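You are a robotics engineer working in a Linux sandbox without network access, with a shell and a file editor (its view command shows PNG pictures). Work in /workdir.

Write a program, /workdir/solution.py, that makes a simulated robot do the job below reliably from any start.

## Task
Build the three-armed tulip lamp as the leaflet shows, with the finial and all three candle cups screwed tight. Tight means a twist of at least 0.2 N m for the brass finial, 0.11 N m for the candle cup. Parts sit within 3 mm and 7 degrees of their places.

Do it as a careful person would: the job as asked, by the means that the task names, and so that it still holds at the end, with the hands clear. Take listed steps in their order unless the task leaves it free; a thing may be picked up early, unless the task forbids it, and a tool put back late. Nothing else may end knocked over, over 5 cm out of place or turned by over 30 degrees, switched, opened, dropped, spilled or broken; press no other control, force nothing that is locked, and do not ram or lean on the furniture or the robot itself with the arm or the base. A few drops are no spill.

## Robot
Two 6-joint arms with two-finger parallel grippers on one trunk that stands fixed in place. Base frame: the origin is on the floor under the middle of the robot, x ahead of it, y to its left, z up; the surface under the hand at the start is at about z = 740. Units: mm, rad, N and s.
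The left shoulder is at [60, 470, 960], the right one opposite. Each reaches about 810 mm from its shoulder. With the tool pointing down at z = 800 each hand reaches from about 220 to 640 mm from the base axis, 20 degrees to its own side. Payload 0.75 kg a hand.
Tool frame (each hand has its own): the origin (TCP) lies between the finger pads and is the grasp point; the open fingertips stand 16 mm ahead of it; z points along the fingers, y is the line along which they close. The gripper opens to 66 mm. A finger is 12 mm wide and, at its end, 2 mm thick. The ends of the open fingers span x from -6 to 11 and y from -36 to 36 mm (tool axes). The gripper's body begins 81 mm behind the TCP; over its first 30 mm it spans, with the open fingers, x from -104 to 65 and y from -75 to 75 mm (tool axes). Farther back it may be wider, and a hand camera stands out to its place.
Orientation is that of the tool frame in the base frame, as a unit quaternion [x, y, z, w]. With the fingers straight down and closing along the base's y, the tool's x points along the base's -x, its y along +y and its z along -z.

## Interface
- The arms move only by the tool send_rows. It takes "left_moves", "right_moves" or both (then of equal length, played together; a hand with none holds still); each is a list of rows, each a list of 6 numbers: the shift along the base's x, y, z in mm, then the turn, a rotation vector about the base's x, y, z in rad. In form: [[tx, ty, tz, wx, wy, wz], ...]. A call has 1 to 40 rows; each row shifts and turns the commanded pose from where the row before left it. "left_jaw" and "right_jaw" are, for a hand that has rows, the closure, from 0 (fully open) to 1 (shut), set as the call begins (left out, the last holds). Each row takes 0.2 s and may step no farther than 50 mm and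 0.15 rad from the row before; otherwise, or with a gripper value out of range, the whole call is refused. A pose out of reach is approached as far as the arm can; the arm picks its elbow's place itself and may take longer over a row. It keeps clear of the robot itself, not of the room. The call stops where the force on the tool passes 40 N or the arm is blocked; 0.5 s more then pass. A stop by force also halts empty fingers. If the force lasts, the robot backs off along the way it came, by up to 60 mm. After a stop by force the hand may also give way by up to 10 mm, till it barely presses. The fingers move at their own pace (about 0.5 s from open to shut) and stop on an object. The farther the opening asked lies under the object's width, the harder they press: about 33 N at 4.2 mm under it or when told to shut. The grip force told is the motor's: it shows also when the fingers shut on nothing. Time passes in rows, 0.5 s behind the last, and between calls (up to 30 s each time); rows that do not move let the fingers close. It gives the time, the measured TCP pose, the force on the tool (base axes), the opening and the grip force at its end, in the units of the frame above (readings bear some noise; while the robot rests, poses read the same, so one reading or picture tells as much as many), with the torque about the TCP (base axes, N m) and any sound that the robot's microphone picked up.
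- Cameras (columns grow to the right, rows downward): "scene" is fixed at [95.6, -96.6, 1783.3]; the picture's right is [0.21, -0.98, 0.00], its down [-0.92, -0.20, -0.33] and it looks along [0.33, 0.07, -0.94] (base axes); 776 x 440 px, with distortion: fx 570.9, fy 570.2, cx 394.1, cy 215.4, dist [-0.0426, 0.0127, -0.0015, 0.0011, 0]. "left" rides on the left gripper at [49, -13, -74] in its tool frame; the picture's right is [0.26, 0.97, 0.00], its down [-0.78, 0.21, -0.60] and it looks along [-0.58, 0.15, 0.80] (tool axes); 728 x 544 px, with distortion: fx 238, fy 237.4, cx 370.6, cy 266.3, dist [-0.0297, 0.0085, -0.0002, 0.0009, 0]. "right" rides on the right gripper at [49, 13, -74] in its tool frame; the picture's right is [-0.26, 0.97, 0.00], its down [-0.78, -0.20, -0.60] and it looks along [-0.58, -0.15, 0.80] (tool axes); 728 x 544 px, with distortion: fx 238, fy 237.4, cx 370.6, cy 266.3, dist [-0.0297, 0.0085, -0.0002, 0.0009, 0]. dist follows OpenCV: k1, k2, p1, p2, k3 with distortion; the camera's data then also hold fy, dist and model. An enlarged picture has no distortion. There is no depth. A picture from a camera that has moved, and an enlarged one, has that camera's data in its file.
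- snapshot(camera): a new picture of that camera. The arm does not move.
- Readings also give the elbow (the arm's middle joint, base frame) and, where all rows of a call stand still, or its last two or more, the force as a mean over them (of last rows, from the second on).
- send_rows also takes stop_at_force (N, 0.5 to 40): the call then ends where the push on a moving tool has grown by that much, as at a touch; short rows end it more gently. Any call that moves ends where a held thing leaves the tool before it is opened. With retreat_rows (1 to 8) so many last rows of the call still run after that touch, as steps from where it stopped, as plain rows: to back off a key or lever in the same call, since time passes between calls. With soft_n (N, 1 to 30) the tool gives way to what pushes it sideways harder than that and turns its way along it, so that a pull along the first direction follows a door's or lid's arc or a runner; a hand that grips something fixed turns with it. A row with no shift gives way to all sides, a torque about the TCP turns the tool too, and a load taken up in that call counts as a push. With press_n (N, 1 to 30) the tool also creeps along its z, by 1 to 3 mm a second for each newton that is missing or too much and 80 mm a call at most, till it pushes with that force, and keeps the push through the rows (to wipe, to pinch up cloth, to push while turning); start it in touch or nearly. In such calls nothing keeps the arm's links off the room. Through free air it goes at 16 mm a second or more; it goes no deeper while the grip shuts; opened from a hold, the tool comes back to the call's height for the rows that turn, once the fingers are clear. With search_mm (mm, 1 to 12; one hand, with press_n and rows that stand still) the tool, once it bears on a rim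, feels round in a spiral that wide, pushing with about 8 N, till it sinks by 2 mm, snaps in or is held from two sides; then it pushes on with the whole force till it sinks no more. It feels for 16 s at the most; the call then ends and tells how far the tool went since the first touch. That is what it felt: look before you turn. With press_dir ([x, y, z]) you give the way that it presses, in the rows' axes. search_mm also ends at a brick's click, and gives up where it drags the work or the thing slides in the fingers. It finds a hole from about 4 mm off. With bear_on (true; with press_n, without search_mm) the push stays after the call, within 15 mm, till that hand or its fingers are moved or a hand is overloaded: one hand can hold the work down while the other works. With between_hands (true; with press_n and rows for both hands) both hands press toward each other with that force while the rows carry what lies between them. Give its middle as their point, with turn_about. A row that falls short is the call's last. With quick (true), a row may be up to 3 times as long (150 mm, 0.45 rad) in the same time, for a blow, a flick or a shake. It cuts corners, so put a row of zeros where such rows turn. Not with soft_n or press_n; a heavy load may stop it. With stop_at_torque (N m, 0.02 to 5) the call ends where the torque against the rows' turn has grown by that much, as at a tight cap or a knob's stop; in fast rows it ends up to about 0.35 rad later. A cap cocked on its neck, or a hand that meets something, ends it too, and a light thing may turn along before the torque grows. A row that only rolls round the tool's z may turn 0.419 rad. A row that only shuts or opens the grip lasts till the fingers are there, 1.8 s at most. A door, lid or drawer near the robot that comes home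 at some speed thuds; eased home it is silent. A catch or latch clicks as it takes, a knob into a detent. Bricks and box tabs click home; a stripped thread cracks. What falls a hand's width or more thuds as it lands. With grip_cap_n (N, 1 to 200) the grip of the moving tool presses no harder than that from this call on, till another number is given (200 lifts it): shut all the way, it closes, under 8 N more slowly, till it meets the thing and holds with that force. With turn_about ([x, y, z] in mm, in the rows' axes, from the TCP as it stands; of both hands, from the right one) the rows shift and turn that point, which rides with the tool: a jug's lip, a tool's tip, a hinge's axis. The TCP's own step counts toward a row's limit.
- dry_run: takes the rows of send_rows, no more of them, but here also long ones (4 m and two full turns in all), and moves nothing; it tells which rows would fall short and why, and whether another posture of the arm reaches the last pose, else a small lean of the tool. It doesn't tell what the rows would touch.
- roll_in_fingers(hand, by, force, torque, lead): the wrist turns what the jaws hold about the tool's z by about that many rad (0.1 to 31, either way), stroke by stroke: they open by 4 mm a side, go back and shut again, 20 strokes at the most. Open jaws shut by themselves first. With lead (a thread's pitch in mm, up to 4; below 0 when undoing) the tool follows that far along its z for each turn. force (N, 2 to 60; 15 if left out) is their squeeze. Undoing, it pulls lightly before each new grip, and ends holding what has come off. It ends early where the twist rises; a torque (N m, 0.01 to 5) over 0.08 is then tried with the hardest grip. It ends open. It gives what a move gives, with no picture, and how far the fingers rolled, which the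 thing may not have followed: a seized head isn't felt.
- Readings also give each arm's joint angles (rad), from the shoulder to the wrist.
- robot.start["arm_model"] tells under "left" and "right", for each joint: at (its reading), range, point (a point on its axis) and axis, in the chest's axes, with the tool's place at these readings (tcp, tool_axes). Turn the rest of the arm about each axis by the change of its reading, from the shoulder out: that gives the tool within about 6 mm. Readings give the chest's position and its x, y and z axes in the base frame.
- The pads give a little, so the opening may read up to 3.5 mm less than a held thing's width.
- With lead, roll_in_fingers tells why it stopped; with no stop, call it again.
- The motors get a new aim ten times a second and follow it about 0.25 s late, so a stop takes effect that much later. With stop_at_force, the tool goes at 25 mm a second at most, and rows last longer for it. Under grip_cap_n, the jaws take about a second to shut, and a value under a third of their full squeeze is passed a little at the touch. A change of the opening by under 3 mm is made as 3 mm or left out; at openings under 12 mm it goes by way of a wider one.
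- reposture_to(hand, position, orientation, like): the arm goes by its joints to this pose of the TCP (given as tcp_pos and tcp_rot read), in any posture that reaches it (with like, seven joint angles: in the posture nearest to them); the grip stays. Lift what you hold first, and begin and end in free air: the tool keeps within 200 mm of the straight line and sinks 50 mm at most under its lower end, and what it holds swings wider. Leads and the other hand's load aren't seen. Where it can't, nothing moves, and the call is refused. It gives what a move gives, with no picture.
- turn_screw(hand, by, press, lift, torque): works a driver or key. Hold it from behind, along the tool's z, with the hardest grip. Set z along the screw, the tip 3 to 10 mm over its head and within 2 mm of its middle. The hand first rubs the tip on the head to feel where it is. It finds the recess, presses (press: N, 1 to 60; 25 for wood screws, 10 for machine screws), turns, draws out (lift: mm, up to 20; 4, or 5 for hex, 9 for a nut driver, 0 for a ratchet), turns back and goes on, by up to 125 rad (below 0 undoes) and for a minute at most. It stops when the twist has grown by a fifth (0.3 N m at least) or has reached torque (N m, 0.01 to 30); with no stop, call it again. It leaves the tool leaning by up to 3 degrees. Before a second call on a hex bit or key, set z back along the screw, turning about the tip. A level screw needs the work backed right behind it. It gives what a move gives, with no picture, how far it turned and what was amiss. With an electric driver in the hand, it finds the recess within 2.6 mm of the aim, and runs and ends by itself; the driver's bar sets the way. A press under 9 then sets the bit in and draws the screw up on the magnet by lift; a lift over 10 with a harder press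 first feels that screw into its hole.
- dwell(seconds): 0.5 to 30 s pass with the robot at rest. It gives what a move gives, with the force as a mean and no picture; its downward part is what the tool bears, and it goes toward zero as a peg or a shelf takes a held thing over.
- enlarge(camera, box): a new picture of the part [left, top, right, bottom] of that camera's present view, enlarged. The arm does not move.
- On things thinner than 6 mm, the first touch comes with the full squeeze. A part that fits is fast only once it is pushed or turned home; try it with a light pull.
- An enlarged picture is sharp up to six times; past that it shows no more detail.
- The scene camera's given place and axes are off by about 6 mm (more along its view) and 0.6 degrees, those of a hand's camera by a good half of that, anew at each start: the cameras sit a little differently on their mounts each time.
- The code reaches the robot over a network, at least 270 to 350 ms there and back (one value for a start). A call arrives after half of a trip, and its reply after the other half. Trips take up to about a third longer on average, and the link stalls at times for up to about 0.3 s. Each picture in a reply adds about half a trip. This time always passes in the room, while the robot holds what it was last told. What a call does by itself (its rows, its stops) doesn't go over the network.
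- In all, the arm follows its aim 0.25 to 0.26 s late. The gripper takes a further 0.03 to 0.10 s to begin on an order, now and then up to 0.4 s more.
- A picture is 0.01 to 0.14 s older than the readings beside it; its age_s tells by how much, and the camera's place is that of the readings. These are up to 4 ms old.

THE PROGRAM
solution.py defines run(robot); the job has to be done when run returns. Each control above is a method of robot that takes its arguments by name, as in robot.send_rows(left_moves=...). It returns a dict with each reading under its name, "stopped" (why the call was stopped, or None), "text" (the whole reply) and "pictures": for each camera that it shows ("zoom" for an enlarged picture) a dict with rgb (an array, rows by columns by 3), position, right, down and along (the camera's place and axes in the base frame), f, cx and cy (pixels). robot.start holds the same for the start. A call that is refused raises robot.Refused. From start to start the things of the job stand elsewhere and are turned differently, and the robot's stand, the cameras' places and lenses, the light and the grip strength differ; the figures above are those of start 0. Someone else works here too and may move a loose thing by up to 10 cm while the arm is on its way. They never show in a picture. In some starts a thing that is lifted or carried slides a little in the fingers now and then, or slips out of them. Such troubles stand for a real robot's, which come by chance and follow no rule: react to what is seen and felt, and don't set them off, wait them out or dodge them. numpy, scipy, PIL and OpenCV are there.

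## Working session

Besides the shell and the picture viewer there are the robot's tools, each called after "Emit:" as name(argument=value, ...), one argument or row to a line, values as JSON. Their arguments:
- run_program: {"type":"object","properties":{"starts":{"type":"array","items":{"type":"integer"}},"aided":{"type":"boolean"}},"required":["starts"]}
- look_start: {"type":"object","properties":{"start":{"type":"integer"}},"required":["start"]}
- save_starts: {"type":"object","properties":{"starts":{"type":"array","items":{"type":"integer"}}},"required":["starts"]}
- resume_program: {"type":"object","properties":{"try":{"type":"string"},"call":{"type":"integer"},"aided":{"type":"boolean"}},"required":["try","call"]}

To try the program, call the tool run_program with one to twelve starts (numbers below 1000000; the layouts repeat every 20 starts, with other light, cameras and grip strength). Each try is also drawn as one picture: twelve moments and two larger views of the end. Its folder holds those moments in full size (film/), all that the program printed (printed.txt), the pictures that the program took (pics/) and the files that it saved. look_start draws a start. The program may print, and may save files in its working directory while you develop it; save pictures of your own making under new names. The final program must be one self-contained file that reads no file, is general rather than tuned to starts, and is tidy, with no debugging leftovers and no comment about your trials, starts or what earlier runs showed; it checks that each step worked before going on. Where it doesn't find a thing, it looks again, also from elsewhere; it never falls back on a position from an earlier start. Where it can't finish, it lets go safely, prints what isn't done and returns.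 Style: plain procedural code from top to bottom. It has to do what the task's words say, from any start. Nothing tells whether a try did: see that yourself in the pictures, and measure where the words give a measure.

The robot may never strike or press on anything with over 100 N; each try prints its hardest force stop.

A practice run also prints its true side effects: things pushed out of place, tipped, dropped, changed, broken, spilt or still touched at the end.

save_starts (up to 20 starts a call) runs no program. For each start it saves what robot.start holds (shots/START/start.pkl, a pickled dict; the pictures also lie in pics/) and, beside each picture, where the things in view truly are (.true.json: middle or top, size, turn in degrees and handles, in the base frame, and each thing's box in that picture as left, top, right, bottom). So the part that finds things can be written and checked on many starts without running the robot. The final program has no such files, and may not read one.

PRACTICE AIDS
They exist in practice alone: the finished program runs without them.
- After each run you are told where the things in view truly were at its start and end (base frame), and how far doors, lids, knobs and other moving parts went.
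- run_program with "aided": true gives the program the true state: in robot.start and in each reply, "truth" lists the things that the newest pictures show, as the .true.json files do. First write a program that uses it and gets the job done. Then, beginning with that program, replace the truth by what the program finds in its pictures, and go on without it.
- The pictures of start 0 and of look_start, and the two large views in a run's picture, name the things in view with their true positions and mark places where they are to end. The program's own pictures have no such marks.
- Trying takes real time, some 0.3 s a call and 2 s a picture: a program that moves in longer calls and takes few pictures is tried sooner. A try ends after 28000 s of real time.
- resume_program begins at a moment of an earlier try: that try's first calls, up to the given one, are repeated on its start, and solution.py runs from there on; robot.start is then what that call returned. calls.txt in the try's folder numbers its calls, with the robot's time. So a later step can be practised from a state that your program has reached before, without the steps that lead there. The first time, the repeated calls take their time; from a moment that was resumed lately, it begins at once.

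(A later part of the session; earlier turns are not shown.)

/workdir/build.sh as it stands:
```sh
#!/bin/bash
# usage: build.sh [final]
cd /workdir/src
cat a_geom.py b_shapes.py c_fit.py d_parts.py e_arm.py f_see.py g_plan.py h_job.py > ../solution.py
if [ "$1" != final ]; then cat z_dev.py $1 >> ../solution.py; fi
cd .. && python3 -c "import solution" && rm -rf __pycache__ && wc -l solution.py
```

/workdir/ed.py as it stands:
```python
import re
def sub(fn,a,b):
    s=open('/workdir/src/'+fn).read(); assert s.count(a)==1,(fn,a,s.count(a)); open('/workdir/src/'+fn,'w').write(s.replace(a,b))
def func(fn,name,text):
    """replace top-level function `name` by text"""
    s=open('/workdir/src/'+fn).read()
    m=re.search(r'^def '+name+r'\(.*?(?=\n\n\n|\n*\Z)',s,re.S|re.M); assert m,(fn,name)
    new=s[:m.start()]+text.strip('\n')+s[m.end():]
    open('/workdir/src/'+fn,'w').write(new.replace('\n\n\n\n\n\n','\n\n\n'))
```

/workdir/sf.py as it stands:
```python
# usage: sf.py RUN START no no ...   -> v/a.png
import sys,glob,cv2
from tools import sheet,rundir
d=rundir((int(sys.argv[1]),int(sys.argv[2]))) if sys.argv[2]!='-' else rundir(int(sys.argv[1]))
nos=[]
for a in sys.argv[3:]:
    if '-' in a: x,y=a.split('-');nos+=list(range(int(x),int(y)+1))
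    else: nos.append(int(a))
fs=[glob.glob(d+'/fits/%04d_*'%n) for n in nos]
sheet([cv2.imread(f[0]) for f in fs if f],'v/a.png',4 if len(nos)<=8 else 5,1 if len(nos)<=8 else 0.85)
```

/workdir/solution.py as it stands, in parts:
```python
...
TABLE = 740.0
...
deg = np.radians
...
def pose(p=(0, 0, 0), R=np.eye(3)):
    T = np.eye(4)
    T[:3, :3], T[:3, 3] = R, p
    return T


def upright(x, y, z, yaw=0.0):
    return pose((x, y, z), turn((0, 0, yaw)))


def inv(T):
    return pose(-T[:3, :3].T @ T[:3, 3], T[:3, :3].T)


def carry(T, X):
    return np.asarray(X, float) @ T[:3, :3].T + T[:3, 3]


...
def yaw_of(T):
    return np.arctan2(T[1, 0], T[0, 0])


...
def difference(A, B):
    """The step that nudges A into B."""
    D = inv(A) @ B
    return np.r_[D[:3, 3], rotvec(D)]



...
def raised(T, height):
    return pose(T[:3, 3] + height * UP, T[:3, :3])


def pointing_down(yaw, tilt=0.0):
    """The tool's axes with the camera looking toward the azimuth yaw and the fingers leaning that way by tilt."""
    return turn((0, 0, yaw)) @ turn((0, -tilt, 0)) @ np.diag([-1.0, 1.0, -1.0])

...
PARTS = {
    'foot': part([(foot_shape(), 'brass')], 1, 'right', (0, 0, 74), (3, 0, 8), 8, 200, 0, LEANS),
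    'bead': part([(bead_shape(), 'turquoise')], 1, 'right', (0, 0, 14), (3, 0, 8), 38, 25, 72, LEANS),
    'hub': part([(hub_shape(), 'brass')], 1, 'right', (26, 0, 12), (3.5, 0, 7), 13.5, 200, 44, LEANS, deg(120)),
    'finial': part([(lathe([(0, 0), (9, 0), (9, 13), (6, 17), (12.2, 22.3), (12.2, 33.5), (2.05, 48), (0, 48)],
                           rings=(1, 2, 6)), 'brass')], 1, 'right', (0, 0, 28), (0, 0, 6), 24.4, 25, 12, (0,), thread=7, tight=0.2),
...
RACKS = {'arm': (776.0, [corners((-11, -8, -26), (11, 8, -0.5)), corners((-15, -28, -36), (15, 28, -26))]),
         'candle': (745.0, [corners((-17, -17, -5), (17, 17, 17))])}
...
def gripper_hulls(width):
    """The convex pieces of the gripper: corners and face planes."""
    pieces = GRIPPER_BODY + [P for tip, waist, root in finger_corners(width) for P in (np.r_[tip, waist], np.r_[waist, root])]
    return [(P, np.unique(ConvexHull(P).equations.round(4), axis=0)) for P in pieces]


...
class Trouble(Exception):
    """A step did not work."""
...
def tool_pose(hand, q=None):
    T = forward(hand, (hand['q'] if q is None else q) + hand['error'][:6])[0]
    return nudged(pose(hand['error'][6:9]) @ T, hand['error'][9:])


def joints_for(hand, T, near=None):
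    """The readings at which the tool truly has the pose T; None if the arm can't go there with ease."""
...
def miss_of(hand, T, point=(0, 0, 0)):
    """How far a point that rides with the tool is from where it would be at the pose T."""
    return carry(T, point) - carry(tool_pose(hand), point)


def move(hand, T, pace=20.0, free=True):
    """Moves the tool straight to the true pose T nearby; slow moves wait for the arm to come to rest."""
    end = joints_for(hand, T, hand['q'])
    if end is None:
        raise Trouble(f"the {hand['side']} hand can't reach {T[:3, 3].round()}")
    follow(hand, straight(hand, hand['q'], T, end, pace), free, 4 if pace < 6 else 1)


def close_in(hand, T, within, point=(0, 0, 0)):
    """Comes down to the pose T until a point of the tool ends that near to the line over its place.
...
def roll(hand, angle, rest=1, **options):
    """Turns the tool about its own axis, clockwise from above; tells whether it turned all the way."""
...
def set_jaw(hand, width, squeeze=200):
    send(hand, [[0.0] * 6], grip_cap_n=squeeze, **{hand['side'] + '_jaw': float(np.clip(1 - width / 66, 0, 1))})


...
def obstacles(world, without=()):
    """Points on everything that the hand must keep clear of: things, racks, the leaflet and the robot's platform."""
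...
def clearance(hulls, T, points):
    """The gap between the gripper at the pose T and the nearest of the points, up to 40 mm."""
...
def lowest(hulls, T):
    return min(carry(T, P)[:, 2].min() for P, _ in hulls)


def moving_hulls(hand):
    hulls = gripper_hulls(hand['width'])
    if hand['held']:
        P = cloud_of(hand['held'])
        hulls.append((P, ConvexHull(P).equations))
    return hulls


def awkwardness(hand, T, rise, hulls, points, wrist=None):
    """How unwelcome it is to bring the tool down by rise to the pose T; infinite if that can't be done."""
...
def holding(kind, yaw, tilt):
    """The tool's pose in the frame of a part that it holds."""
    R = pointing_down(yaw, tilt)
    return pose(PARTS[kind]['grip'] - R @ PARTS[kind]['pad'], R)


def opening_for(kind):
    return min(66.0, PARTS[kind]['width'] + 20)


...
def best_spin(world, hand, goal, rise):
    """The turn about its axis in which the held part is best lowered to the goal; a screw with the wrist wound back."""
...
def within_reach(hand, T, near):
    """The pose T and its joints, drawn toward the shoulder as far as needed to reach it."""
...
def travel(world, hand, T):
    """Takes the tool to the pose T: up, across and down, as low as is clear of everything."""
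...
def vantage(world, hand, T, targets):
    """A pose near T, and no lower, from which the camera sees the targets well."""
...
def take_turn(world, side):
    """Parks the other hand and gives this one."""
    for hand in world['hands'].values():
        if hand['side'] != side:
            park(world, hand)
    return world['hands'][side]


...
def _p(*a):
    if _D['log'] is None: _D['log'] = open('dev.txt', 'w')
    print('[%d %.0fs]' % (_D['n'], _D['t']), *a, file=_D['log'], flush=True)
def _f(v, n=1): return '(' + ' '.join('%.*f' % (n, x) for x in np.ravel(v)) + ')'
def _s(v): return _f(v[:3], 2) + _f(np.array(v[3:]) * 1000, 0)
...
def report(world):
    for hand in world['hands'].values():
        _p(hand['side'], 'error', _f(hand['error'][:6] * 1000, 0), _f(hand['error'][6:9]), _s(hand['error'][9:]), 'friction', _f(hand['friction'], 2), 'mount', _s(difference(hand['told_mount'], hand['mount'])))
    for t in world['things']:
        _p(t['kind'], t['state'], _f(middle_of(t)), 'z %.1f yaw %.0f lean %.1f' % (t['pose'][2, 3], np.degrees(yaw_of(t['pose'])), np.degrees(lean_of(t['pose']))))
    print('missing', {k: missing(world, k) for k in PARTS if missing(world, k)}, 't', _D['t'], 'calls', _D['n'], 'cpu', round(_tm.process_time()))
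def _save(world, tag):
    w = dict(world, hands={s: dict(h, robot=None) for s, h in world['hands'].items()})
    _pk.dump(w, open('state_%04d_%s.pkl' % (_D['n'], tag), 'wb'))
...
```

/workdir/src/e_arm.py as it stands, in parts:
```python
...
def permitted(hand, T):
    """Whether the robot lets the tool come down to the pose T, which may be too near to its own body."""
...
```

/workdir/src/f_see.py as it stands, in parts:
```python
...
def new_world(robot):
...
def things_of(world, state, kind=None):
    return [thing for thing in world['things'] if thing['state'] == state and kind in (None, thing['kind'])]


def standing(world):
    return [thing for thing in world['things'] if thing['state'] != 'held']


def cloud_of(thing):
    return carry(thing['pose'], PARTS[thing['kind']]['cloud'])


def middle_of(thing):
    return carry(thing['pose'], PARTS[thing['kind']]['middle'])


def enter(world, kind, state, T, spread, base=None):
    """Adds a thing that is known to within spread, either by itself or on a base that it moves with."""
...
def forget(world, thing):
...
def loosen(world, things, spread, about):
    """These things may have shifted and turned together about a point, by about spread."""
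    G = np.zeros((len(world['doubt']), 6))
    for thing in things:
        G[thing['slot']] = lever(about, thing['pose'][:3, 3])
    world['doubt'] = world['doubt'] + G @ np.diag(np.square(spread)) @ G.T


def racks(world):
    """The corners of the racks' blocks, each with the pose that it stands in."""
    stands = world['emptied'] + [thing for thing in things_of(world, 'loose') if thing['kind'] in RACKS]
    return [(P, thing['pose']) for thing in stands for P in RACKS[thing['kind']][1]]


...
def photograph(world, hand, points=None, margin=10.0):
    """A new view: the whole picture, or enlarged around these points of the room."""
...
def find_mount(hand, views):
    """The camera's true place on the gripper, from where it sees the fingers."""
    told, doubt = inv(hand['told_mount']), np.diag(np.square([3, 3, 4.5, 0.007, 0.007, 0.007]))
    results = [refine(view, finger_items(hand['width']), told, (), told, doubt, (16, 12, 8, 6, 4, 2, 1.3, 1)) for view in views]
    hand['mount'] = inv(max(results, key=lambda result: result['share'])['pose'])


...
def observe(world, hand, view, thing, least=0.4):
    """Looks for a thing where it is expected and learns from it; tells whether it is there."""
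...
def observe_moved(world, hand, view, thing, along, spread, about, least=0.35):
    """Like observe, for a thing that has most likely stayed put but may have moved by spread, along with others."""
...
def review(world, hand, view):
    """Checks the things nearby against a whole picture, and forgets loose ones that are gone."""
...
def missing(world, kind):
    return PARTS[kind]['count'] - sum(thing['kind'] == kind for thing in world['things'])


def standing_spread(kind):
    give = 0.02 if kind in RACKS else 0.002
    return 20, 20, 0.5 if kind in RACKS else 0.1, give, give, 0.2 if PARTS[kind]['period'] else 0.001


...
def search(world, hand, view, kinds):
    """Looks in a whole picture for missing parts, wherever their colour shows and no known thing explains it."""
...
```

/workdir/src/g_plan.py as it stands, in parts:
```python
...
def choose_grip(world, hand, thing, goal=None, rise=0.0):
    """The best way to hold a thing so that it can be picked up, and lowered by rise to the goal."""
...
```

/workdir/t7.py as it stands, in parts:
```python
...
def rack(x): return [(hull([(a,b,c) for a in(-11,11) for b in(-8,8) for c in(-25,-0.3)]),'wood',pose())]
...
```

```bash
cd /workdir && cat > src/h_job.py <<'E'


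# ---------------------------------------------------------------- looking round

# Where the hands look from: x, y (mirrored for the left hand), z, azimuth and tilt in degrees.
LOOKOUTS = [(360, -200, 960, 50, 0), (300, -330, 960, 0, 0), (480, -260, 990, 0, -10), (480, -460, 990, -20, -10),
            (300, -400, 960, 110, -10), (330, -480, 960, -40, 0), (330, -100, 960, 60, -10), (470, -150, 990, 20, -10),
            (280, -230, 960, -60, 0), (560, -350, 990, 20, 0), (270, -170, 960, 110, -10)]


def go_to_lookout(world, hand, k):
    x, y, z, yaw, tilt = LOOKOUTS[k]
    mirror = -np.sign(hand['points'][1, 1])
    T = pose((x, mirror * y, z), pointing_down(deg(mirror * yaw), deg(tilt)))
    points, hulls = obstacles(world), moving_hulls(hand)
    while clearance(hulls, T, points) < 25:
        T = raised(T, 20)
    if np.linalg.norm(miss_of(hand, T)) > 15:
        travel(world, hand, within_reach(hand, T, None)[0])


def look_round(world, hand, kinds=tuple(PARTS)):
    """Checks the known things against a whole picture, and looks in it for the missing ones."""
    view = photograph(world, hand)
    review(world, hand, view)
    search(world, hand, view, kinds)


def survey(world, side, kinds, least=0):
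    """Looks from one place after the other until no part of these kinds is missing."""
    hand = take_turn(world, side)
    for k in range(len(LOOKOUTS)):
        if k >= least and not any(missing(world, kind) for kind in kinds):
            break
        go_to_lookout(world, hand, k)
        look_round(world, hand, kinds)


def find_all(world):
    """Looks for all missing parts, first with the hand on whose side they belong."""
    for own in (True, False):
        for side in world['hands']:
            kinds = [kind for kind in PARTS if missing(world, kind) and (PARTS[kind]['side'] == side) == own]
            if kinds:
                survey(world, side, kinds)


# ---------------------------------------------------------------- picking up and putting down

def check_grip(world, hand):
    """Finds how the held part lies in the fingers now; it may have slid."""
    held = hand['held']
    part = PARTS[held['kind']]
    if hand['width'] > part['width'] - 7:
        loosen(world, [held], (0.1, 0.05, 0.2, 0.001, 0.003, 0.001), part['pad'])
        for margin, spread in ((10, (2, 0.3, 4, 0.03, 0.1, 0.02)), (30, (5, 0.5, 8, 0.1, 0.3, 0.05))):
            view = photograph(world, hand, carry(tool_pose(hand), cloud_of(held)), margin)
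            if observe_moved(world, hand, view, held, [held], spread, part['pad'], 0.33):
                return
    raise Trouble(f"the {held['kind']} is not where it should be in the fingers")


def pick_up(world, hand, thing, goal=None, rise=0.0):
    """Grips a thing in a way that suits its goal."""
    kind, part = thing['kind'], PARTS[thing['kind']]
    set_jaw(hand, opening_for(kind))
    for looked in (False, True):
        grip = choose_grip(world, hand, thing, goal, rise)
        over = max(cloud_of(thing)[:, 2].max() - lowest(gripper_hulls(66), thing['pose'] @ grip), 0)
        if looked:
            break
        set_jaw(hand, 66)
        travel(world, hand, vantage(world, hand, raised(thing['pose'] @ grip, over + 22), [thing]))
        look_round(world, hand)
        if not known(world, thing) or not observe(world, hand, photograph(world, hand, cloud_of(thing)), thing, 0.3):
            raise Trouble(f'the {kind} is no longer where it was')
        set_jaw(hand, opening_for(kind))
        if np.isfinite(awkwardness(hand, thing['pose'] @ grip, 40, moving_hulls(hand), obstacles(world, [thing]))) \
                and permitted(hand, thing['pose'] @ grip):
            break
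    T = thing['pose'] @ grip
    travel(world, hand, raised(T, over + 14))
    if over > 14:
        move(hand, raised(T, 22), 8)
    close_in(hand, T, 1.0, part['pad'])
    set_jaw(hand, 0, part['squeeze'])
    if not -5 < hand['width'] - part['width'] < 3:
        raise Trouble(f'the fingers have not closed on the {kind}')
    if kind in RACKS and thing['state'] == 'loose':
        world['emptied'].append(dict(thing))
    in_hand = inv(tool_pose(hand)) @ thing['pose']
    in_hand[1, 3] -= (inv(tool_pose(hand)) @ T @ np.r_[part['pad'], 1])[1]
    forget(world, thing)
    hand['held'] = enter(world, kind, 'held', in_hand, np.zeros(6))
    loosen(world, [hand['held']], (0.5, 0.25, 0.6, 0.006, 0.008, 0.015), part['pad'])
    check_grip(world, hand)


def lift(world, hand):
    """Draws the held part up off the table or out of its rack."""
    T = tool_pose(hand)
    for height in (10, 20, 32):
        move(hand, raised(T, height), 6, free=False)
        if -miss_of(hand, T)[2] < height - 16:
            move(hand, T, 6, free=False)
            raise Trouble(f"the {hand['held']['kind']} is stuck")
    check_grip(world, hand)


def lower(hand, T, entry, end, push):
    """Lowers the tool in short steps over the pose T till it is down to end or held up. The soft arm presses with
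    a few newtons before it counts as held up, and harder, by push, once it is well below the entry."""
    height = -miss_of(hand, T)[2]
    while True:
        height -= 5.5
        move(hand, raised(T, height), 4, free=False)
        reached = -miss_of(hand, T)[2]
        if reached > height + (push if end + 1 < reached < entry - 5 else 4) or reached < end - 4:
            return reached


def draw_off(hand, thing):
    """Opens the fingers and draws them off a part."""
    set_jaw(hand, opening_for(thing['kind']))
    rise = max(cloud_of(thing)[:, 2].max() - lowest(gripper_hulls(66), tool_pose(hand)), 0) + 14
    move(hand, raised(tool_pose(hand), rise), 10)
    set_jaw(hand, 66)


def part_with(world, hand, state, T, spread, base=None):
    """The held part counts from now on as standing at the pose T."""
    held, hand['held'] = hand['held'], None
    forget(world, held)
    return enter(world, held['kind'], state, T, spread, base)


def leave_standing(world, hand, yaw=0.0):
    """Lets go of the held part, which stands on the table, and looks where it is."""
    kind = hand['held']['kind']
    move(hand, tool_pose(hand), 5, free=False)
    at = tool_pose(hand) @ hand['held']['pose']
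    T = upright(*at[:2, 3], TABLE, yaw_of(at) if PARTS[kind]['period'] else yaw)
    thing = part_with(world, hand, 'loose', T, (2.5, 2.5, *standing_spread(kind)[2:]))
    draw_off(hand, thing)
    travel(world, hand, vantage(world, hand, raised(tool_pose(hand), 15), [thing]))
    if not observe(world, hand, photograph(world, hand, cloud_of(thing)), thing):
        forget(world, thing)
        raise Trouble(f'the {kind} does not stand where it was put')
    return thing


def in_the_way(world, kind, xy, margin=0.0):
    """Whether a loose part would be hit there by the foot on its way, or be out of reach under the lamp's arms."""
    site, foot = np.array(world['site'][:2]), [thing for thing in world['things'] if thing['kind'] == 'foot'][0]
    way = np.linspace(foot['pose'][:2, 3], site, 20)
    return np.linalg.norm(way - xy, axis=1).min() < PARTS['foot']['radius'] + PARTS[kind]['radius'] + 10 + margin or \
        kind in ('pan', 'cup', 'candle', 'shade') and np.linalg.norm(xy - site) < 155 + margin


def free_spot(world, hand, kind):
    """A place on the table with room all round, not far from the hand."""
    points, here = obstacles(world)[:, :2], tool_pose(hand)[:2, 3]
    options = []
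    for x in np.arange(250, 480, 15):
        for y in np.arange(*world['span'], 15):
            reach = np.linalg.norm((x, y) - hand['points'][1, :2])
            if 240 < reach < 480 and not in_the_way(world, kind, np.array([x, y]), 20):
                room = np.linalg.norm(points - (x, y), axis=1).min() - PARTS[kind]['radius']
                options.append((min(room, 70) - 0.05 * np.linalg.norm((x, y) - here), x, y))
    return upright(*max(options)[1:], TABLE)


def put_down(world, hand):
    """Stands the held part on the table where it is out of the way."""
    goal = free_spot(world, hand, hand['held']['kind'])
    goal = goal @ best_spin(world, hand, goal, 40)
    travel(world, hand, raised(goal @ inv(hand['held']['pose']), 35))
    check_grip(world, hand)
    T = goal @ inv(hand['held']['pose'])
    close_in(hand, raised(T, 8), 4)
    lower(hand, T, 0, 0, 4)
    leave_standing(world, hand)


# ---------------------------------------------------------------- building

# In the leaflet's order: the part that carries a part, its seat there, the parts that show where that is, and its play.
SEATS = {'bead': ('foot', (0, 0, 60), ('foot',), (0.4, 0.4, 0.2, 0.002, 0.002, 0.001)),
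         'hub': ('foot', (0, 0, 88), ('foot', 'bead'), (0.4, 0.4, 0.2, 0.003, 0.003, 0.04)),
         'finial': ('foot', (0, 0, 120), ('hub', 'foot'), (0.2, 0.2, 0.4, 0.002, 0.002, 0.001)),
         'arm': ('hub', (24, 0, 20), ('hub',), (0.5, 0.5, 0.3, 0.015, 0.015, 0.025)),
         'pan': ('arm', (71, 0, 21), ('arm',), (0.4, 0.4, 0.3, 0.004, 0.004, 0.001)),
         'cup': ('arm', (71, 0, 24), ('pan', 'arm'), (0.2, 0.2, 0.4, 0.003, 0.003, 0.001)),
         'candle': ('cup', (0, 0, 16), ('cup', 'pan'), (0.5, 0.5, 1.0, 0.02, 0.02, 0.001)),
         'shade': ('cup', (0, 0, 16), ('cup', 'pan', 'candle'), (0.8, 0.8, 0.5, 0.01, 0.01, 0.001))}


def built(world, kind, branch=0):
    """The part of this kind on that branch of the lamp, or on its stem; None if there is none yet."""
    return next((thing for thing in things_of(world, 'built', kind) if PARTS[kind]['count'] == 1 or thing['branch'] == branch), None)


def seat_of(world, kind, branch):
    base, at = SEATS[kind][:2]
    return built(world, base, branch)['pose'] @ upright(0, 0, 0, branch * deg(120) if kind == 'arm' else 0) @ pose(at)


def marks_of(world, kind, branch):
    return [built(world, mark, branch) for mark in SEATS[kind][2]]


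def off_seat(world, kind, branch, T):
    """How far the pose T is beside and above a seat."""
    x, y, z = (inv(seat_of(world, kind, branch)) @ T)[:3, 3]
    return np.hypot(x, y), z


def look_at_lamp(world, hand, marks, fresh=None):
    """Takes a close look at these parts of the lamp, which may have been nudged as a whole, and at a fresh part,
    which may not sit where it should. Tells whether the fresh part is seen, or else any of the others."""
    points = np.vstack([cloud_of(thing) for thing in marks + [fresh] * bool(fresh)])
    view = photograph(world, hand, points[points[:, 2] > min(points[:, 2].max() - 75, marks[0]['pose'][2, 3] + 60)])
    seen, axis = False, built(world, 'foot')['pose'][:3, 3]
    for thing in marks:
        if seen:
            observe(world, hand, view, thing)
        else:
            seen = observe_moved(world, hand, view, thing, things_of(world, 'built'), (2.5, 2.5, 0, 0, 0, 0.04), axis)
    return observe_moved(world, hand, view, fresh, [fresh], (0.7, 0.7, 4, 0.03, 0.03, 0.02), fresh['pose'][:3, 3], 0.3) if fresh else seen


def press_in(world, hand, branch, T):
    """Lowers the held part toward its seat, at which the tool has the pose T; tells whether it can be left there."""
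    kind, part = hand['held']['kind'], PARTS[hand['held']['kind']]
    reached = lower(hand, T, part['entry'], part['thread'], part['push'])
    check_grip(world, hand)
    beside, above = off_seat(world, kind, branch, tool_pose(hand) @ hand['held']['pose'])
    _p('REACHED', kind, branch, '%.1f' % reached, _s(difference(seat_of(world, kind, branch), tool_pose(hand) @ hand['held']['pose'])))
    return beside < 3.5 and -4 < above < (part['entry'] - 6 if part['push'] > 5 else part['thread'] + 2)


def insert(world, hand, branch):
    """Brings the held part into its seat (a screw: onto the start of its thread)."""
    held = hand['held']
    kind, part = held['kind'], PARTS[held['kind']]
    entry, marks = part['entry'], marks_of(world, kind, branch)
    spin = best_spin(world, hand, seat_of(world, kind, branch), entry + 12)
    for _ in range(5):
        travel(world, hand, vantage(world, hand, raised(seat_of(world, kind, branch) @ spin @ inv(held['pose']), entry + 22), marks))
        check_grip(world, hand)
        if not look_at_lamp(world, hand, marks):
            raise Trouble(f'the place for the {kind} is not seen')
        T = seat_of(world, kind, branch) @ spin @ inv(held['pose'])
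        travel(world, hand, raised(T, entry + 24))
        close_in(hand, raised(T, entry + 2.5), 0.8, carry(held['pose'], (0, 0, part['cloud'][:, 2].min())))
        if press_in(world, hand, branch, T):
            return
        move(hand, raised(T, entry + 12), 8, free=False)
    raise Trouble(f'the {kind} does not go into its place')


def leave_on_lamp(world, hand, branch):
    """Stops pressing; the held part now belongs to the lamp."""
    kind = hand['held']['kind']
    seat, at = seat_of(world, kind, branch), tool_pose(hand) @ hand['held']['pose']
    period = PARTS[kind]['period'] or 2 * np.pi
    spin = period * np.rint(yaw_of(inv(seat) @ at) / period)
    above = off_seat(world, kind, branch, at)[1]
    T = seat @ upright(0, 0, PARTS[kind]['thread'] or above * (above > 2), spin)
    move(hand, tool_pose(hand), 5, free=False)
    thing = part_with(world, hand, 'built', T, SEATS[kind][3], built(world, SEATS[kind][0], branch))
    thing['branch'] = branch
    loosen(world, things_of(world, 'built'), (0.5, 0.5, 0, 0, 0, 0.008), built(world, 'foot')['pose'][:3, 3])
    return thing


def screw_grip(hand, thing, wrist):
    """The pose in which the tool holds a screw from straight above, with the wrist's last joint at that angle."""
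    T = thing['pose'] @ holding(thing['kind'], PARTS[thing['kind']]['grips'][0][0], 0)
    T = T @ upright(0, 0, 0, yaw_of(inv(T) @ tool_pose(hand)))
    q = joints_for(hand, T, hand['q'])
    return T @ upright(0, 0, 0, wrist - (hand['q'] if q is None else q)[5])


def take_again(world, hand, thing, wrist, squeeze):
    """Opens the fingers, winds the wrist back to that angle and grips the screw anew."""
    kind = thing['kind']
    off = difference(screw_grip(hand, thing, hand['q'][5]), tool_pose(hand))
    if np.linalg.norm(off[:3]) > 15 or np.linalg.norm(off[3:5]) > 0.08:
        draw_off(hand, thing)
        set_jaw(hand, opening_for(kind))
        travel(world, hand, raised(screw_grip(hand, thing, wrist), 50))
    else:
        set_jaw(hand, opening_for(kind))
        move(hand, raised(tool_pose(hand), 8), 8, free=False)
        roll(hand, wrist - hand['q'][5], 2)
    look_at_lamp(world, hand, marks_of(world, kind, thing['branch']), thing)
    T = screw_grip(hand, thing, hand['q'][5])
    close_in(hand, T, 1.8)
    set_jaw(hand, 0, squeeze)
    if not -5 < hand['width'] - PARTS[kind]['width'] < 3:
        raise Trouble(f'the fingers have not closed on the {kind}')
    return T


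def tighten(hand, T, needed):
    """Turns the gripped screw in small steps while bearing down on it, so that the lamp stays put;
    tells whether it took well more than the needed twist, beyond the wrist's own friction."""
    move(hand, raised(T, -10), 5, free=False)
    start, felt = hand['q'][5], [0.0, 0.0]
    while len(felt) < 32 and np.mean(felt[-2:]) < 1.25 * needed + 0.035:
        roll(hand, 0.03 if felt[-1] < 1.25 * needed + 0.035 else 0.005, 2)
        felt.append(hand['twist'] - 0.035)
    _p('TIGHTEN', _f(felt, 2), 'turned %.3f' % (hand['q'][5] - start))
    roll(hand, -felt[-1] / 10)
    move(hand, tool_pose(hand), 5, free=False)
    return np.mean(felt[-2:]) > 1.25 * needed + 0.035 or np.mean(sorted(felt)[-4:]) > needed + 0.04


def screw(world, hand, thing):
    """Runs a part down its thread with a light grip, stroke by stroke, and tightens it."""
    kind = thing['kind']
    for _ in range(16):
        move(hand, raised(take_again(world, hand, thing, -2.7, 12), -2.5), 5, free=False)
        start = hand['q'][5]
        ran = roll(hand, 2.7 - start, stop_at_torque=0.07)
        thing['pose'] = raised(thing['pose'], -(hand['q'][5] - start) / (2 * np.pi))
        loosen(world, [thing], (0, 0, 0.3, 0, 0, 0), thing['pose'][:3, 3])
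        _p('STROKE', kind, ran, '%.2f' % (hand['q'][5] - start), 'twist %.2f' % hand['twist'], _f(off_seat(world, kind, thing['branch'], thing['pose'])))
        if not ran:
            T = take_again(world, hand, thing, -1.0, 200)
            if off_seat(world, kind, thing['branch'], thing['pose'])[1] < 2.5 and tighten(hand, T, PARTS[kind]['tight']):
                thing['tight'] = True
                return
    raise Trouble(f'the {kind} does not get tight')


def inspect(world, hand, thing):
    """Draws the hand off a fresh part of the lamp; tells whether that sits in its place."""
    kind, branch = thing['kind'], thing['branch']
    if np.linalg.norm(middle_of(thing) - tool_pose(hand)[:3, 3]) < 75:
        draw_off(hand, thing)
    for rise in (5, 40):
        travel(world, hand, vantage(world, hand, raised(tool_pose(hand), rise), [thing]))
        if look_at_lamp(world, hand, marks_of(world, kind, branch), thing):
            look_round(world, hand)
            beside, above = off_seat(world, kind, branch, thing['pose'])
            _p('BUILT', kind, branch, _s(difference(seat_of(world, kind, branch), thing['pose'])))
            return beside < 2.5 and above < 2
    forget(world, thing)
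    raise Trouble(f'the {kind} is not seen in its place')


def mount(world, kind, branch):
    """Fits a part to the lamp, going on from wherever an earlier attempt has left it."""
    part = PARTS[kind]
    hand, thing = take_turn(world, part['side']), built(world, kind, branch)
    if thing is None:
        if not hand['held']:
            loose = things_of(world, 'loose', kind)
            if not loose:
                raise Trouble(f'no {kind} is found')
            seat = seat_of(world, kind, branch)
            thing = min(loose, key=lambda thing: (thing.get('tries', 0), middle_of(thing)[0] < 240, np.linalg.norm(middle_of(thing) - seat[:3, 3])))
            thing['tries'] = thing.get('tries', 0) + 1
            pick_up(world, hand, thing, seat, part['entry'] + 12)
            lift(world, hand)
        insert(world, hand, branch)
        thing = leave_on_lamp(world, hand, branch)
        _save(world, 'in_%s%d' % (kind, branch))
    if part['thread'] and not thing.get('tight'):
        screw(world, hand, thing)
    for _ in range(3):
        if inspect(world, hand, thing):
            thing['sound'] = True
            _save(world, 'done_%s%d' % (kind, branch))
            return
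        if part['thread']:
            screw(world, hand, thing)
        else:
            above = off_seat(world, kind, branch, thing['pose'])[1]
            pick_up(world, hand, thing)
            if not press_in(world, hand, branch, raised(tool_pose(hand), -above)):
                insert(world, hand, branch)
            thing = leave_on_lamp(world, hand, branch)
    raise Trouble(f'the {kind} does not sit in its place')


def choose_site(world):
    """Where the lamp is to stand, and the direction of its first arm, so that both hands reach all its studs."""
    fixed = np.vstack([cloud_of(thing) for thing in things_of(world, 'loose', 'arm')] + [carry(T, P) for P, T in racks(world)])
    left, right = (world['hands'][side]['points'][1, :2] for side in ('left', 'right'))
    options = []
    for x in (275, 290, 305):
        for y in np.arange(-140, 20, 5):
            if np.linalg.norm(fixed[:, :2] - (x, y), axis=1).min() < 68 + 16:
                continue
            for yaw in deg(np.arange(15, 100, 5)):
                around = yaw + deg([0, 120, 240])
                studs = (x, y) + 95 * np.c_[np.cos(around), np.sin(around)]
                far_left, far_right = (np.linalg.norm(studs - shoulder, axis=1).max() for shoulder in (left, right))
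                options.append((far_left + 5 * max(far_right - 560, 0), (x, y, yaw)))
    return min(options)[1]


def place_foot(world):
    """Clears the site and slides the heavy foot there, taking some of its weight."""
    for thing in things_of(world, 'loose'):
        if thing['kind'] not in ('foot', *RACKS) and in_the_way(world, thing['kind'], thing['pose'][:2, 3]):
            hand = take_turn(world, PARTS[thing['kind']]['side'])
            pick_up(world, hand, thing)
            lift(world, hand)
            put_down(world, hand)
    hand, goal = take_turn(world, 'right'), upright(*world['site'][:2], TABLE)
    if not hand['held']:
        pick_up(world, hand, things_of(world, 'loose', 'foot')[0], goal, 80)
    T = goal @ best_spin(world, hand, goal, 80) @ inv(hand['held']['pose'])
    move(hand, raised(tool_pose(hand), 7), 4, free=False)
    move(hand, raised(T, 7), 8, free=False)
    move(hand, T, 4, free=False)
    check_grip(world, hand)
    leave_standing(world, hand, world['site'][2]).update(state='built', branch=0, sound=True)
    _save(world, 'done_foot')


def recover(world):
    """Frees the hands after a step that went wrong, and finds out where things are now."""
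    for hand in world['hands'].values():
        if hand['held']:
            set_jaw(hand, 0, PARTS[hand['held']['kind']]['squeeze'])
            if hand['width'] < PARTS[hand['held']['kind']]['width'] - 7:
                forget(world, hand['held'])
                hand['held'] = None
        if not hand['held']:
            set_jaw(hand, min(hand['width'] + 12, 66))
            if clearance(moving_hulls(hand), tool_pose(hand), obstacles(world)) < 20 or tool_pose(hand)[2, 3] < TABLE + 100:
                move(hand, within_reach(hand, raised(tool_pose(hand), 60), hand['q'])[0], 8)
            set_jaw(hand, 66)
            look_round(world, hand)
        elif hand['held']['kind'] not in ('foot', 'arm'):
            put_down(world, hand)
    if not any(hand['held'] for hand in world['hands'].values()):
        find_all(world)


def open_places(world):
    """The places of the lamp that are not finished, in the leaflet's order."""
    return [(kind, branch) for kind in PARTS for branch in range(PARTS[kind]['count'])
            if not (built(world, kind, branch) or {}).get('sound')]


def next_step(world):
    """Does the next step; of three like ones, that farthest from the hand, so that the others are not in its way."""
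    kind = open_places(world)[0][0]
    if kind == 'foot':
        return place_foot(world)
    shoulder = world['hands'][PARTS[kind]['side']]['points'][1]
    branches = [branch for other, branch in open_places(world) if other == kind]
    mount(world, kind, max(branches, key=lambda k: np.linalg.norm(seat_of(world, kind, k)[:3, 3] - shoulder)))


def build(world):
    failures, shaken = 0, False
    while open_places(world) and failures < 3:
        try:
            if shaken:
                recover(world)
            next_step(world)
            failures, shaken = 0, False
        except Trouble as trouble:
            _p('TROUBLE', trouble)
            print(f'{trouble}; trying again')
            failures, shaken = failures + 1, True


def run(robot):
    world = new_world(robot)
    for side in ('left', 'right'):
        hand, views = take_turn(world, side), []
        for k in (1, 0):
            go_to_lookout(world, hand, k)
            views.append(photograph(world, hand))
        find_mount(hand, views)
        survey(world, side, [kind for kind in PARTS if PARTS[kind]['side'] == side], 5)
    find_all(world)
    across = [middle_of(thing)[1] for thing in world['things']]
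    world['span'], world['site'] = (min(across), max(across) + 10), choose_site(world)
    _save(world, 'survey')
    report(world)
    try:
        build(world)
    finally:
        report(world)
    print('not done:', open_places(world))
E
python3 - <<'E'
import sys; sys.path.insert(0,'/workdir')
from ed import *
sub('f_see.py',"def standing(world):","def known(world, thing):\n    return any(thing is other for other in world['things'])\n\n\ndef standing(world):")
E
./build.sh && python3 -c "import solution" && python3 -m pyflakes solution.py 2>/dev/null | head; grep -E "arm" runs/018_start6/dev.txt | head -20 | cut -c1-150
```

```text
1841 solution.py
[1 3s]       TRUTH lamp arm (265 65 782) yaw -90.0 tilt 1
[1 3s]       TRUTH lamp arm (320 65 782) yaw -90.0 tilt 1
[6 11s]    fit#1 6 arm confirm z1.0 sh0.78 n343 su2.2 (-10.94 5.99 12.18)(-75 -44 -25)
[6 11s]    fit#2 6 arm confirm z1.0 sh0.76 n350 su3.0 (-6.62 26.39 12.06)(-81 -35 -286)
[7 11s]    fit#3 7 arm confirm z3.9 sh0.81 n343 su2.3 (-12.80 6.93 14.28)(-70 -46 -4)
[7 11s]    fit#4 7 arm confirm z3.9 sh0.27 n349 su1.4 (-5.26 19.43 7.08)(-28 6 26)
[7 11s]    fit#5 7 arm confirm z1.0 sh0.28 n163 su0.4 (2.93 -2.12 1.99)(-1 6 -52)
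[7 11s]    fit#6 7 arm confirm z1.0 sh0.24 n312 su3.1 (-63.74 -4.73 -6.17)(17 38 174)
[7 11s]    fit#7 7 arm confirm z1.0 sh0.52 n322 su0.8 (2.12 1.04 -1.88)(8 -19 -60)
[7 11s]    fit#8 7 arm confirm z1.0 sh0.86 n171 su2.6 (3.72 -54.42 -0.23)(-21 -12 -35)
[8 11s]    fit#9 8 arm confirm z4.8 sh0.28 n310 su2.0 (27.73 -0.50 2.57)(-28 -24 20)
[8 11s]    fit#10 8 arm confirm z4.8 sh0.76 n221 su1.1 (3.65 2.29 2.55)(-13 -8 -6)
[31 62s]    fit#40 31 arm review z1.0 sh0.71 n325 su0.5 (-0.23 0.04 -1.11)(1 -1 4)
[31 62s]    fit#41 31 arm review z1.0 sh0.77 n322 su2.7 (0.03 -0.49 6.33)(-4 5 -3)
[31 62s]    fit#45 31 arm confirm z1.0 sh0.58 n283 su3.3 (-63.09 -5.99 1.54)(1 -17 85)
[31 62s]    fit#46 31 arm confirm z1.0 sh0.52 n303 su2.0 (-11.00 4.72 -1.35)(31 35 -123)
[32 62s]    fit#47 32 arm confirm z4.8 sh0.40 n339 su0.8 (-8.90 -1.49 -0.61)(7 11 -1)
[32 62s]    fit#48 32 arm confirm z4.8 sh0.40 n340 su0.9 (-7.51 2.64 -0.42)(7 15 -55)
[32 62s]    fit#49 32 arm confirm z1.0 sh0.59 n327 su1.8 (31.34 -3.87 -8.12)(-28 -0 98)
[33 62s]    fit#50 33 arm confirm z4.8 sh0.48 n345 su2.7 (52.26 -6.11 0.39)(-15 3 -2)
```

```bash
cd /workdir && grep -E "arm" runs/018_start6/dev.txt | sed -n 21,40p | cut -c1-130; python3 sf.py 18 6 45-50
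```

```text
[41 78s]    fit#55 41 arm review z1.0 sh0.10 n369 su2.9 (-31.86 26.75 0.86)(86 42 95)
[59 112s] arm loose (258.9 69.0 781.0) z 775.6 yaw -89 lean 1.0
[59 112s] arm loose (313.0 68.7 782.1) z 776.3 yaw -89 lean 0.4
[62 122s]    fit#109 62 arm review z1.0 sh0.64 n312 su1.3 (-2.14 0.40 -1.12)(1 12 7)
[125 250s]    fit#135 125 arm review z1.0 sh0.72 n290 su1.0 (-1.69 0.09 -1.46)(5 6 9)
[125 250s]    fit#136 125 arm review z1.0 sh0.68 n306 su1.4 (-1.99 1.37 -1.08)(-3 10 -2)
[300 599s]    fit#214 300 arm review z1.0 sh0.69 n316 su1.0 (-2.20 -0.40 -3.30)(7 -3 8)
[300 599s]    fit#215 300 arm review z1.0 sh0.61 n294 su1.5 (-4.87 1.95 -6.55)(1 6 6)
[305 615s]    fit#220 305 arm review z1.0 sh0.59 n318 su1.7 (2.57 1.27 -1.00)(2 -8 -5)
[306 615s]    fit#224 306 arm pick_up z3.0 sh0.62 n316 su1.9 (0.32 0.07 0.42)(3 -2 -0)
[313 627s]    fit#225 313 arm check_grip z2.3 sh0.57 n240 su1.6 (0.75 0.16 -0.02)(8 -7 -1)
[313 627s]    fit#226 313 arm check_grip z2.3 sh0.57 n240 su0.6 (0.84 0.21 -0.12)(10 -8 -1)
[314 629s]       TRUTH lamp arm (265 64 793) yaw -90.0 tilt 0
[315 630s]       TRUTH lamp arm (264 65 804) yaw -90.0 tilt 1
[316 632s]       TRUTH lamp arm (265 63 817) yaw -90.0 tilt 1
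[317 632s]    fit#227 317 arm check_grip z2.3 sh0.55 n252 su1.0 (0.37 0.13 -0.35)(7 -2 0)
[317 632s]    fit#228 317 arm check_grip z2.3 sh0.55 n254 su0.6 (0.52 0.20 -0.51)(9 -4 0)
[318 642s]       TRUTH lamp arm (316 18 892) yaw 45.0 tilt 1
[319 647s]       TRUTH lamp arm (305 -9 891) yaw 92.0 tilt 1
[320 647s]    fit#229 320 arm check_grip z2.3 sh0.71 n252 su0.6 (0.25 0.10 -0.31)(3 -1 -2)
```

Emit:
run_program(
  starts=[0,3,9],
  aided=true,
)

```text
start 0: the program ran to its end; ended at 2745 s after 1316 calls; force stops 0; side effects: none; picture: runs/020_start0/film.png
truly, at the start (base frame, mm): lamp foot middle [390.0, -103.0, 806.0], turned -58.0 degrees; turquoise bead middle [220.0, -253.0, 754.0], turned -97.0 degrees; lamp hub middle [286.0, -383.0, 756.0], turned -64.0 degrees; lamp arm middle [260.0, 165.0, 782.0], turned -90.0 degrees; drip pan middle [450.0, 63.0, 746.0], turned -98.0 degrees; short candle middle [530.0, 240.0, 780.0], turned -90.0 degrees; tulip shade middle [609.0, -256.0, 790.0], turned -112.0 degrees; lamp arm middle [315.0, 165.0, 782.0], turned -90.0 degrees; drip pan middle [434.0, 165.0, 746.0], turned -91.0 degrees; short candle middle [530.0, 180.0, 780.0], turned -90.0 degrees; tulip shade middle [484.0, -261.0, 790.0], turned -59.0 degrees; lamp arm middle [370.0, 165.0, 782.0], turned -90.0 degrees; drip pan middle [437.0, 309.0, 746.0], turned -114.0 degrees; short candle middle [530.0, 120.0, 780.0], turned -90.0 degrees; tulip shade middle [496.0, -455.0, 790.0], turned -88.0 degrees; brass finial middle [266.0, -463.0, 764.0], turned -77.0 degrees
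truly, at the end (base frame, mm): lamp foot middle [284.0, -42.0, 806.0], turned -45.0 degrees; turquoise bead middle [285.0, -43.0, 814.0], turned 142.0 degrees; lamp hub middle [290.0, -41.0, 844.0], turned -75.0 degrees; lamp arm middle [269.0, -100.0, 854.0], turned -105.0 degrees; drip pan middle [260.0, -135.0, 874.0], turned -111.0 degrees; short candle middle [217.0, 26.0, 922.0], turned -107.0 degrees; tulip shade middle [217.0, 27.0, 937.0], turned -53.0 degrees; lamp arm middle [342.0, -28.0, 854.0], turned 15.0 degrees; drip pan middle [377.0, -19.0, 874.0], turned -90.0 degrees; short candle middle [378.0, -19.0, 922.0], turned -149.0 degrees; tulip shade middle [379.0, -18.0, 937.0], turned -29.0 degrees; lamp arm middle [243.0, -1.0, 854.0], turned 135.0 degrees; drip pan middle [217.0, 25.0, 874.0], turned -121.0 degrees; short candle middle [260.0, -136.0, 922.0], turned -158.0 degrees; tulip shade middle [260.0, -136.0, 937.0], turned 7.0 degrees; brass finial middle [284.0, -42.0, 884.0], turned -173.0 degrees
missing {} t 166.1 calls 64 cpu 60
the finial does not go into its place; trying again
missing {} t 2742.5 calls 1316 cpu 238
not done: []

start 3: the program ran to its end; ended at 2546 s after 1258 calls; force stops 0; side effects: none; picture: runs/020_start3/film.png
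truly, at the start (base frame, mm): lamp foot middle [381.0, -58.0, 806.0], turned -75.0 degrees; turquoise bead middle [233.0, -209.0, 754.0], turned -115.0 degrees; lamp hub middle [260.0, -403.0, 756.0], turned -77.0 degrees; lamp arm middle [210.0, 165.0, 782.0], turned -90.0 degrees; drip pan middle [413.0, 111.0, 746.0], turned -85.0 degrees; short candle middle [480.0, 240.0, 780.0], turned -90.0 degrees; tulip shade middle [524.0, -257.0, 790.0], turned -114.0 degrees; lamp arm middle [265.0, 165.0, 782.0], turned -90.0 degrees; drip pan middle [414.0, 196.0, 746.0], turned -97.0 degrees; short candle middle [480.0, 180.0, 780.0], turned -90.0 degrees; tulip shade middle [557.0, -366.0, 790.0], turned -60.0 degrees; lamp arm middle [320.0, 165.0, 782.0], turned -90.0 degrees; drip pan middle [356.0, 311.0, 746.0], turned -97.0 degrees; short candle middle [480.0, 120.0, 780.0], turned -90.0 degrees; tulip shade middle [441.0, -461.0, 790.0], turned -90.0 degrees; brass finial middle [211.0, -473.0, 764.0], turned -98.0 degrees
truly, at the end (base frame, mm): lamp foot middle [283.0, -28.0, 806.0], turned -88.0 degrees; turquoise bead middle [283.0, -28.0, 814.0], turned 165.0 degrees; lamp hub middle [289.0, -26.0, 844.0], turned -76.0 degrees; lamp arm middle [242.0, 15.0, 854.0], turned 134.0 degrees; drip pan middle [258.0, -120.0, 874.0], turned -163.0 degrees; short candle middle [217.0, 42.0, 922.0], turned -108.0 degrees; tulip shade middle [378.0, -5.0, 937.0], turned -71.0 degrees; lamp arm middle [267.0, -85.0, 854.0], turned -106.0 degrees; drip pan middle [376.0, -5.0, 874.0], turned -128.0 degrees; short candle middle [377.0, -5.0, 922.0], turned -92.0 degrees; tulip shade middle [217.0, 43.0, 937.0], turned -1.0 degrees; lamp arm middle [341.0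, -14.0, 854.0], turned 14.0 degrees; drip pan middle [216.0, 41.0, 874.0], turned -91.0 degrees; short candle middle [257.0, -121.0, 922.0], turned -77.0 degrees; tulip shade middle [257.0, -120.0, 937.0], turned -32.0 degrees; brass finial middle [283.0, -28.0, 884.0], turned 120.0 degrees
missing {} t 181.3 calls 85 cpu 78
the pan has slipped out of the fingers; trying again
missing {} t 2543.8 calls 1258 cpu 247
not done: []

start 9: the program ran to its end; ended at 1574 s after 787 calls; force stops 0; side effects: none; picture: runs/020_start9/film.png
truly, at the start (base frame, mm): lamp foot middle [417.0, -79.0, 806.0], turned -87.0 degrees; turquoise bead middle [261.0, -274.0, 754.0], turned -58.0 degrees; lamp hub middle [227.0, -383.0, 756.0], turned -124.0 degrees; lamp arm middle [210.0, 165.0, 782.0], turned -90.0 degrees; drip pan middle [269.0, 45.0, 746.0], turned -113.0 degrees; short candle middle [480.0, 240.0, 780.0], turned -90.0 degrees; tulip shade middle [526.0, -273.0, 790.0], turned -118.0 degrees; lamp arm middle [265.0, 165.0, 782.0], turned -90.0 degrees; drip pan middle [420.0, 163.0, 746.0], turned -92.0 degrees; short candle middle [480.0, 180.0, 780.0], turned -90.0 degrees; tulip shade middle [423.0, -320.0, 790.0], turned -108.0 degrees; lamp arm middle [320.0, 165.0, 782.0], turned -90.0 degrees; drip pan middle [292.0, 314.0, 746.0], turned -84.0 degrees; short candle middle [480.0, 120.0, 780.0], turned -90.0 degrees; tulip shade middle [414.0, -496.0, 790.0], turned -97.0 degrees; brass finial middle [281.0, -461.0, 764.0], turned -105.0 degrees
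truly, at the end (base frame, mm): lamp foot middle [279.0, -28.0, 806.0], turned -90.0 degrees; turquoise bead middle [279.0, -28.0, 814.0], turned 30.0 degrees; lamp hub middle [276.0, -23.0, 844.0], turned 37.0 degrees; lamp arm middle [243.0, 20.0, 854.0], turned 127.0 degrees; drip pan middle [378.0, -20.0, 875.0], turned 35.0 degrees; short candle middle [480.0, 240.0, 780.0], turned -90.0 degrees; tulip shade middle [526.0, -273.0, 790.0], turned -118.0 degrees; lamp arm middle [256.0, -82.0, 854.0], turned -113.0 degrees; drip pan middle [242.0, -116.0, 874.0], turned -174.0 degrees; short candle middle [480.0, 180.0, 780.0], turned -90.0 degrees; tulip shade middle [423.0, -320.0, 790.0], turned -108.0 degrees; lamp arm middle [340.0, -22.0, 859.0], turned 7.0 degrees; drip pan middle [221.0, 48.0, 874.0], turned -123.0 degrees; short candle middle [480.0, 120.0, 780.0], turned -90.0 degrees; tulip shade middle [414.0, -496.0, 790.0], turned -97.0 degrees; brass finial middle [279.0, -28.0, 884.0], turned 120.0 degrees
missing {} t 123.0 calls 54 cpu 35
the left hand is blocked; trying again
the left hand is blocked; trying again
the fingers have not closed on the cup; trying again
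the right hand can't reach [366.  -1. 985.]; trying again
the right hand can't reach [366.  -1. 991.]; trying again
missing {} t 1573.4 calls 787 cpu 138
not done: [('cup', 0), ('cup', 1), ('cup', 2), ('candle', 0), ('candle', 1), ('candle', 2), ('shade', 0), ('shade', 1), ('shade', 2)]
```

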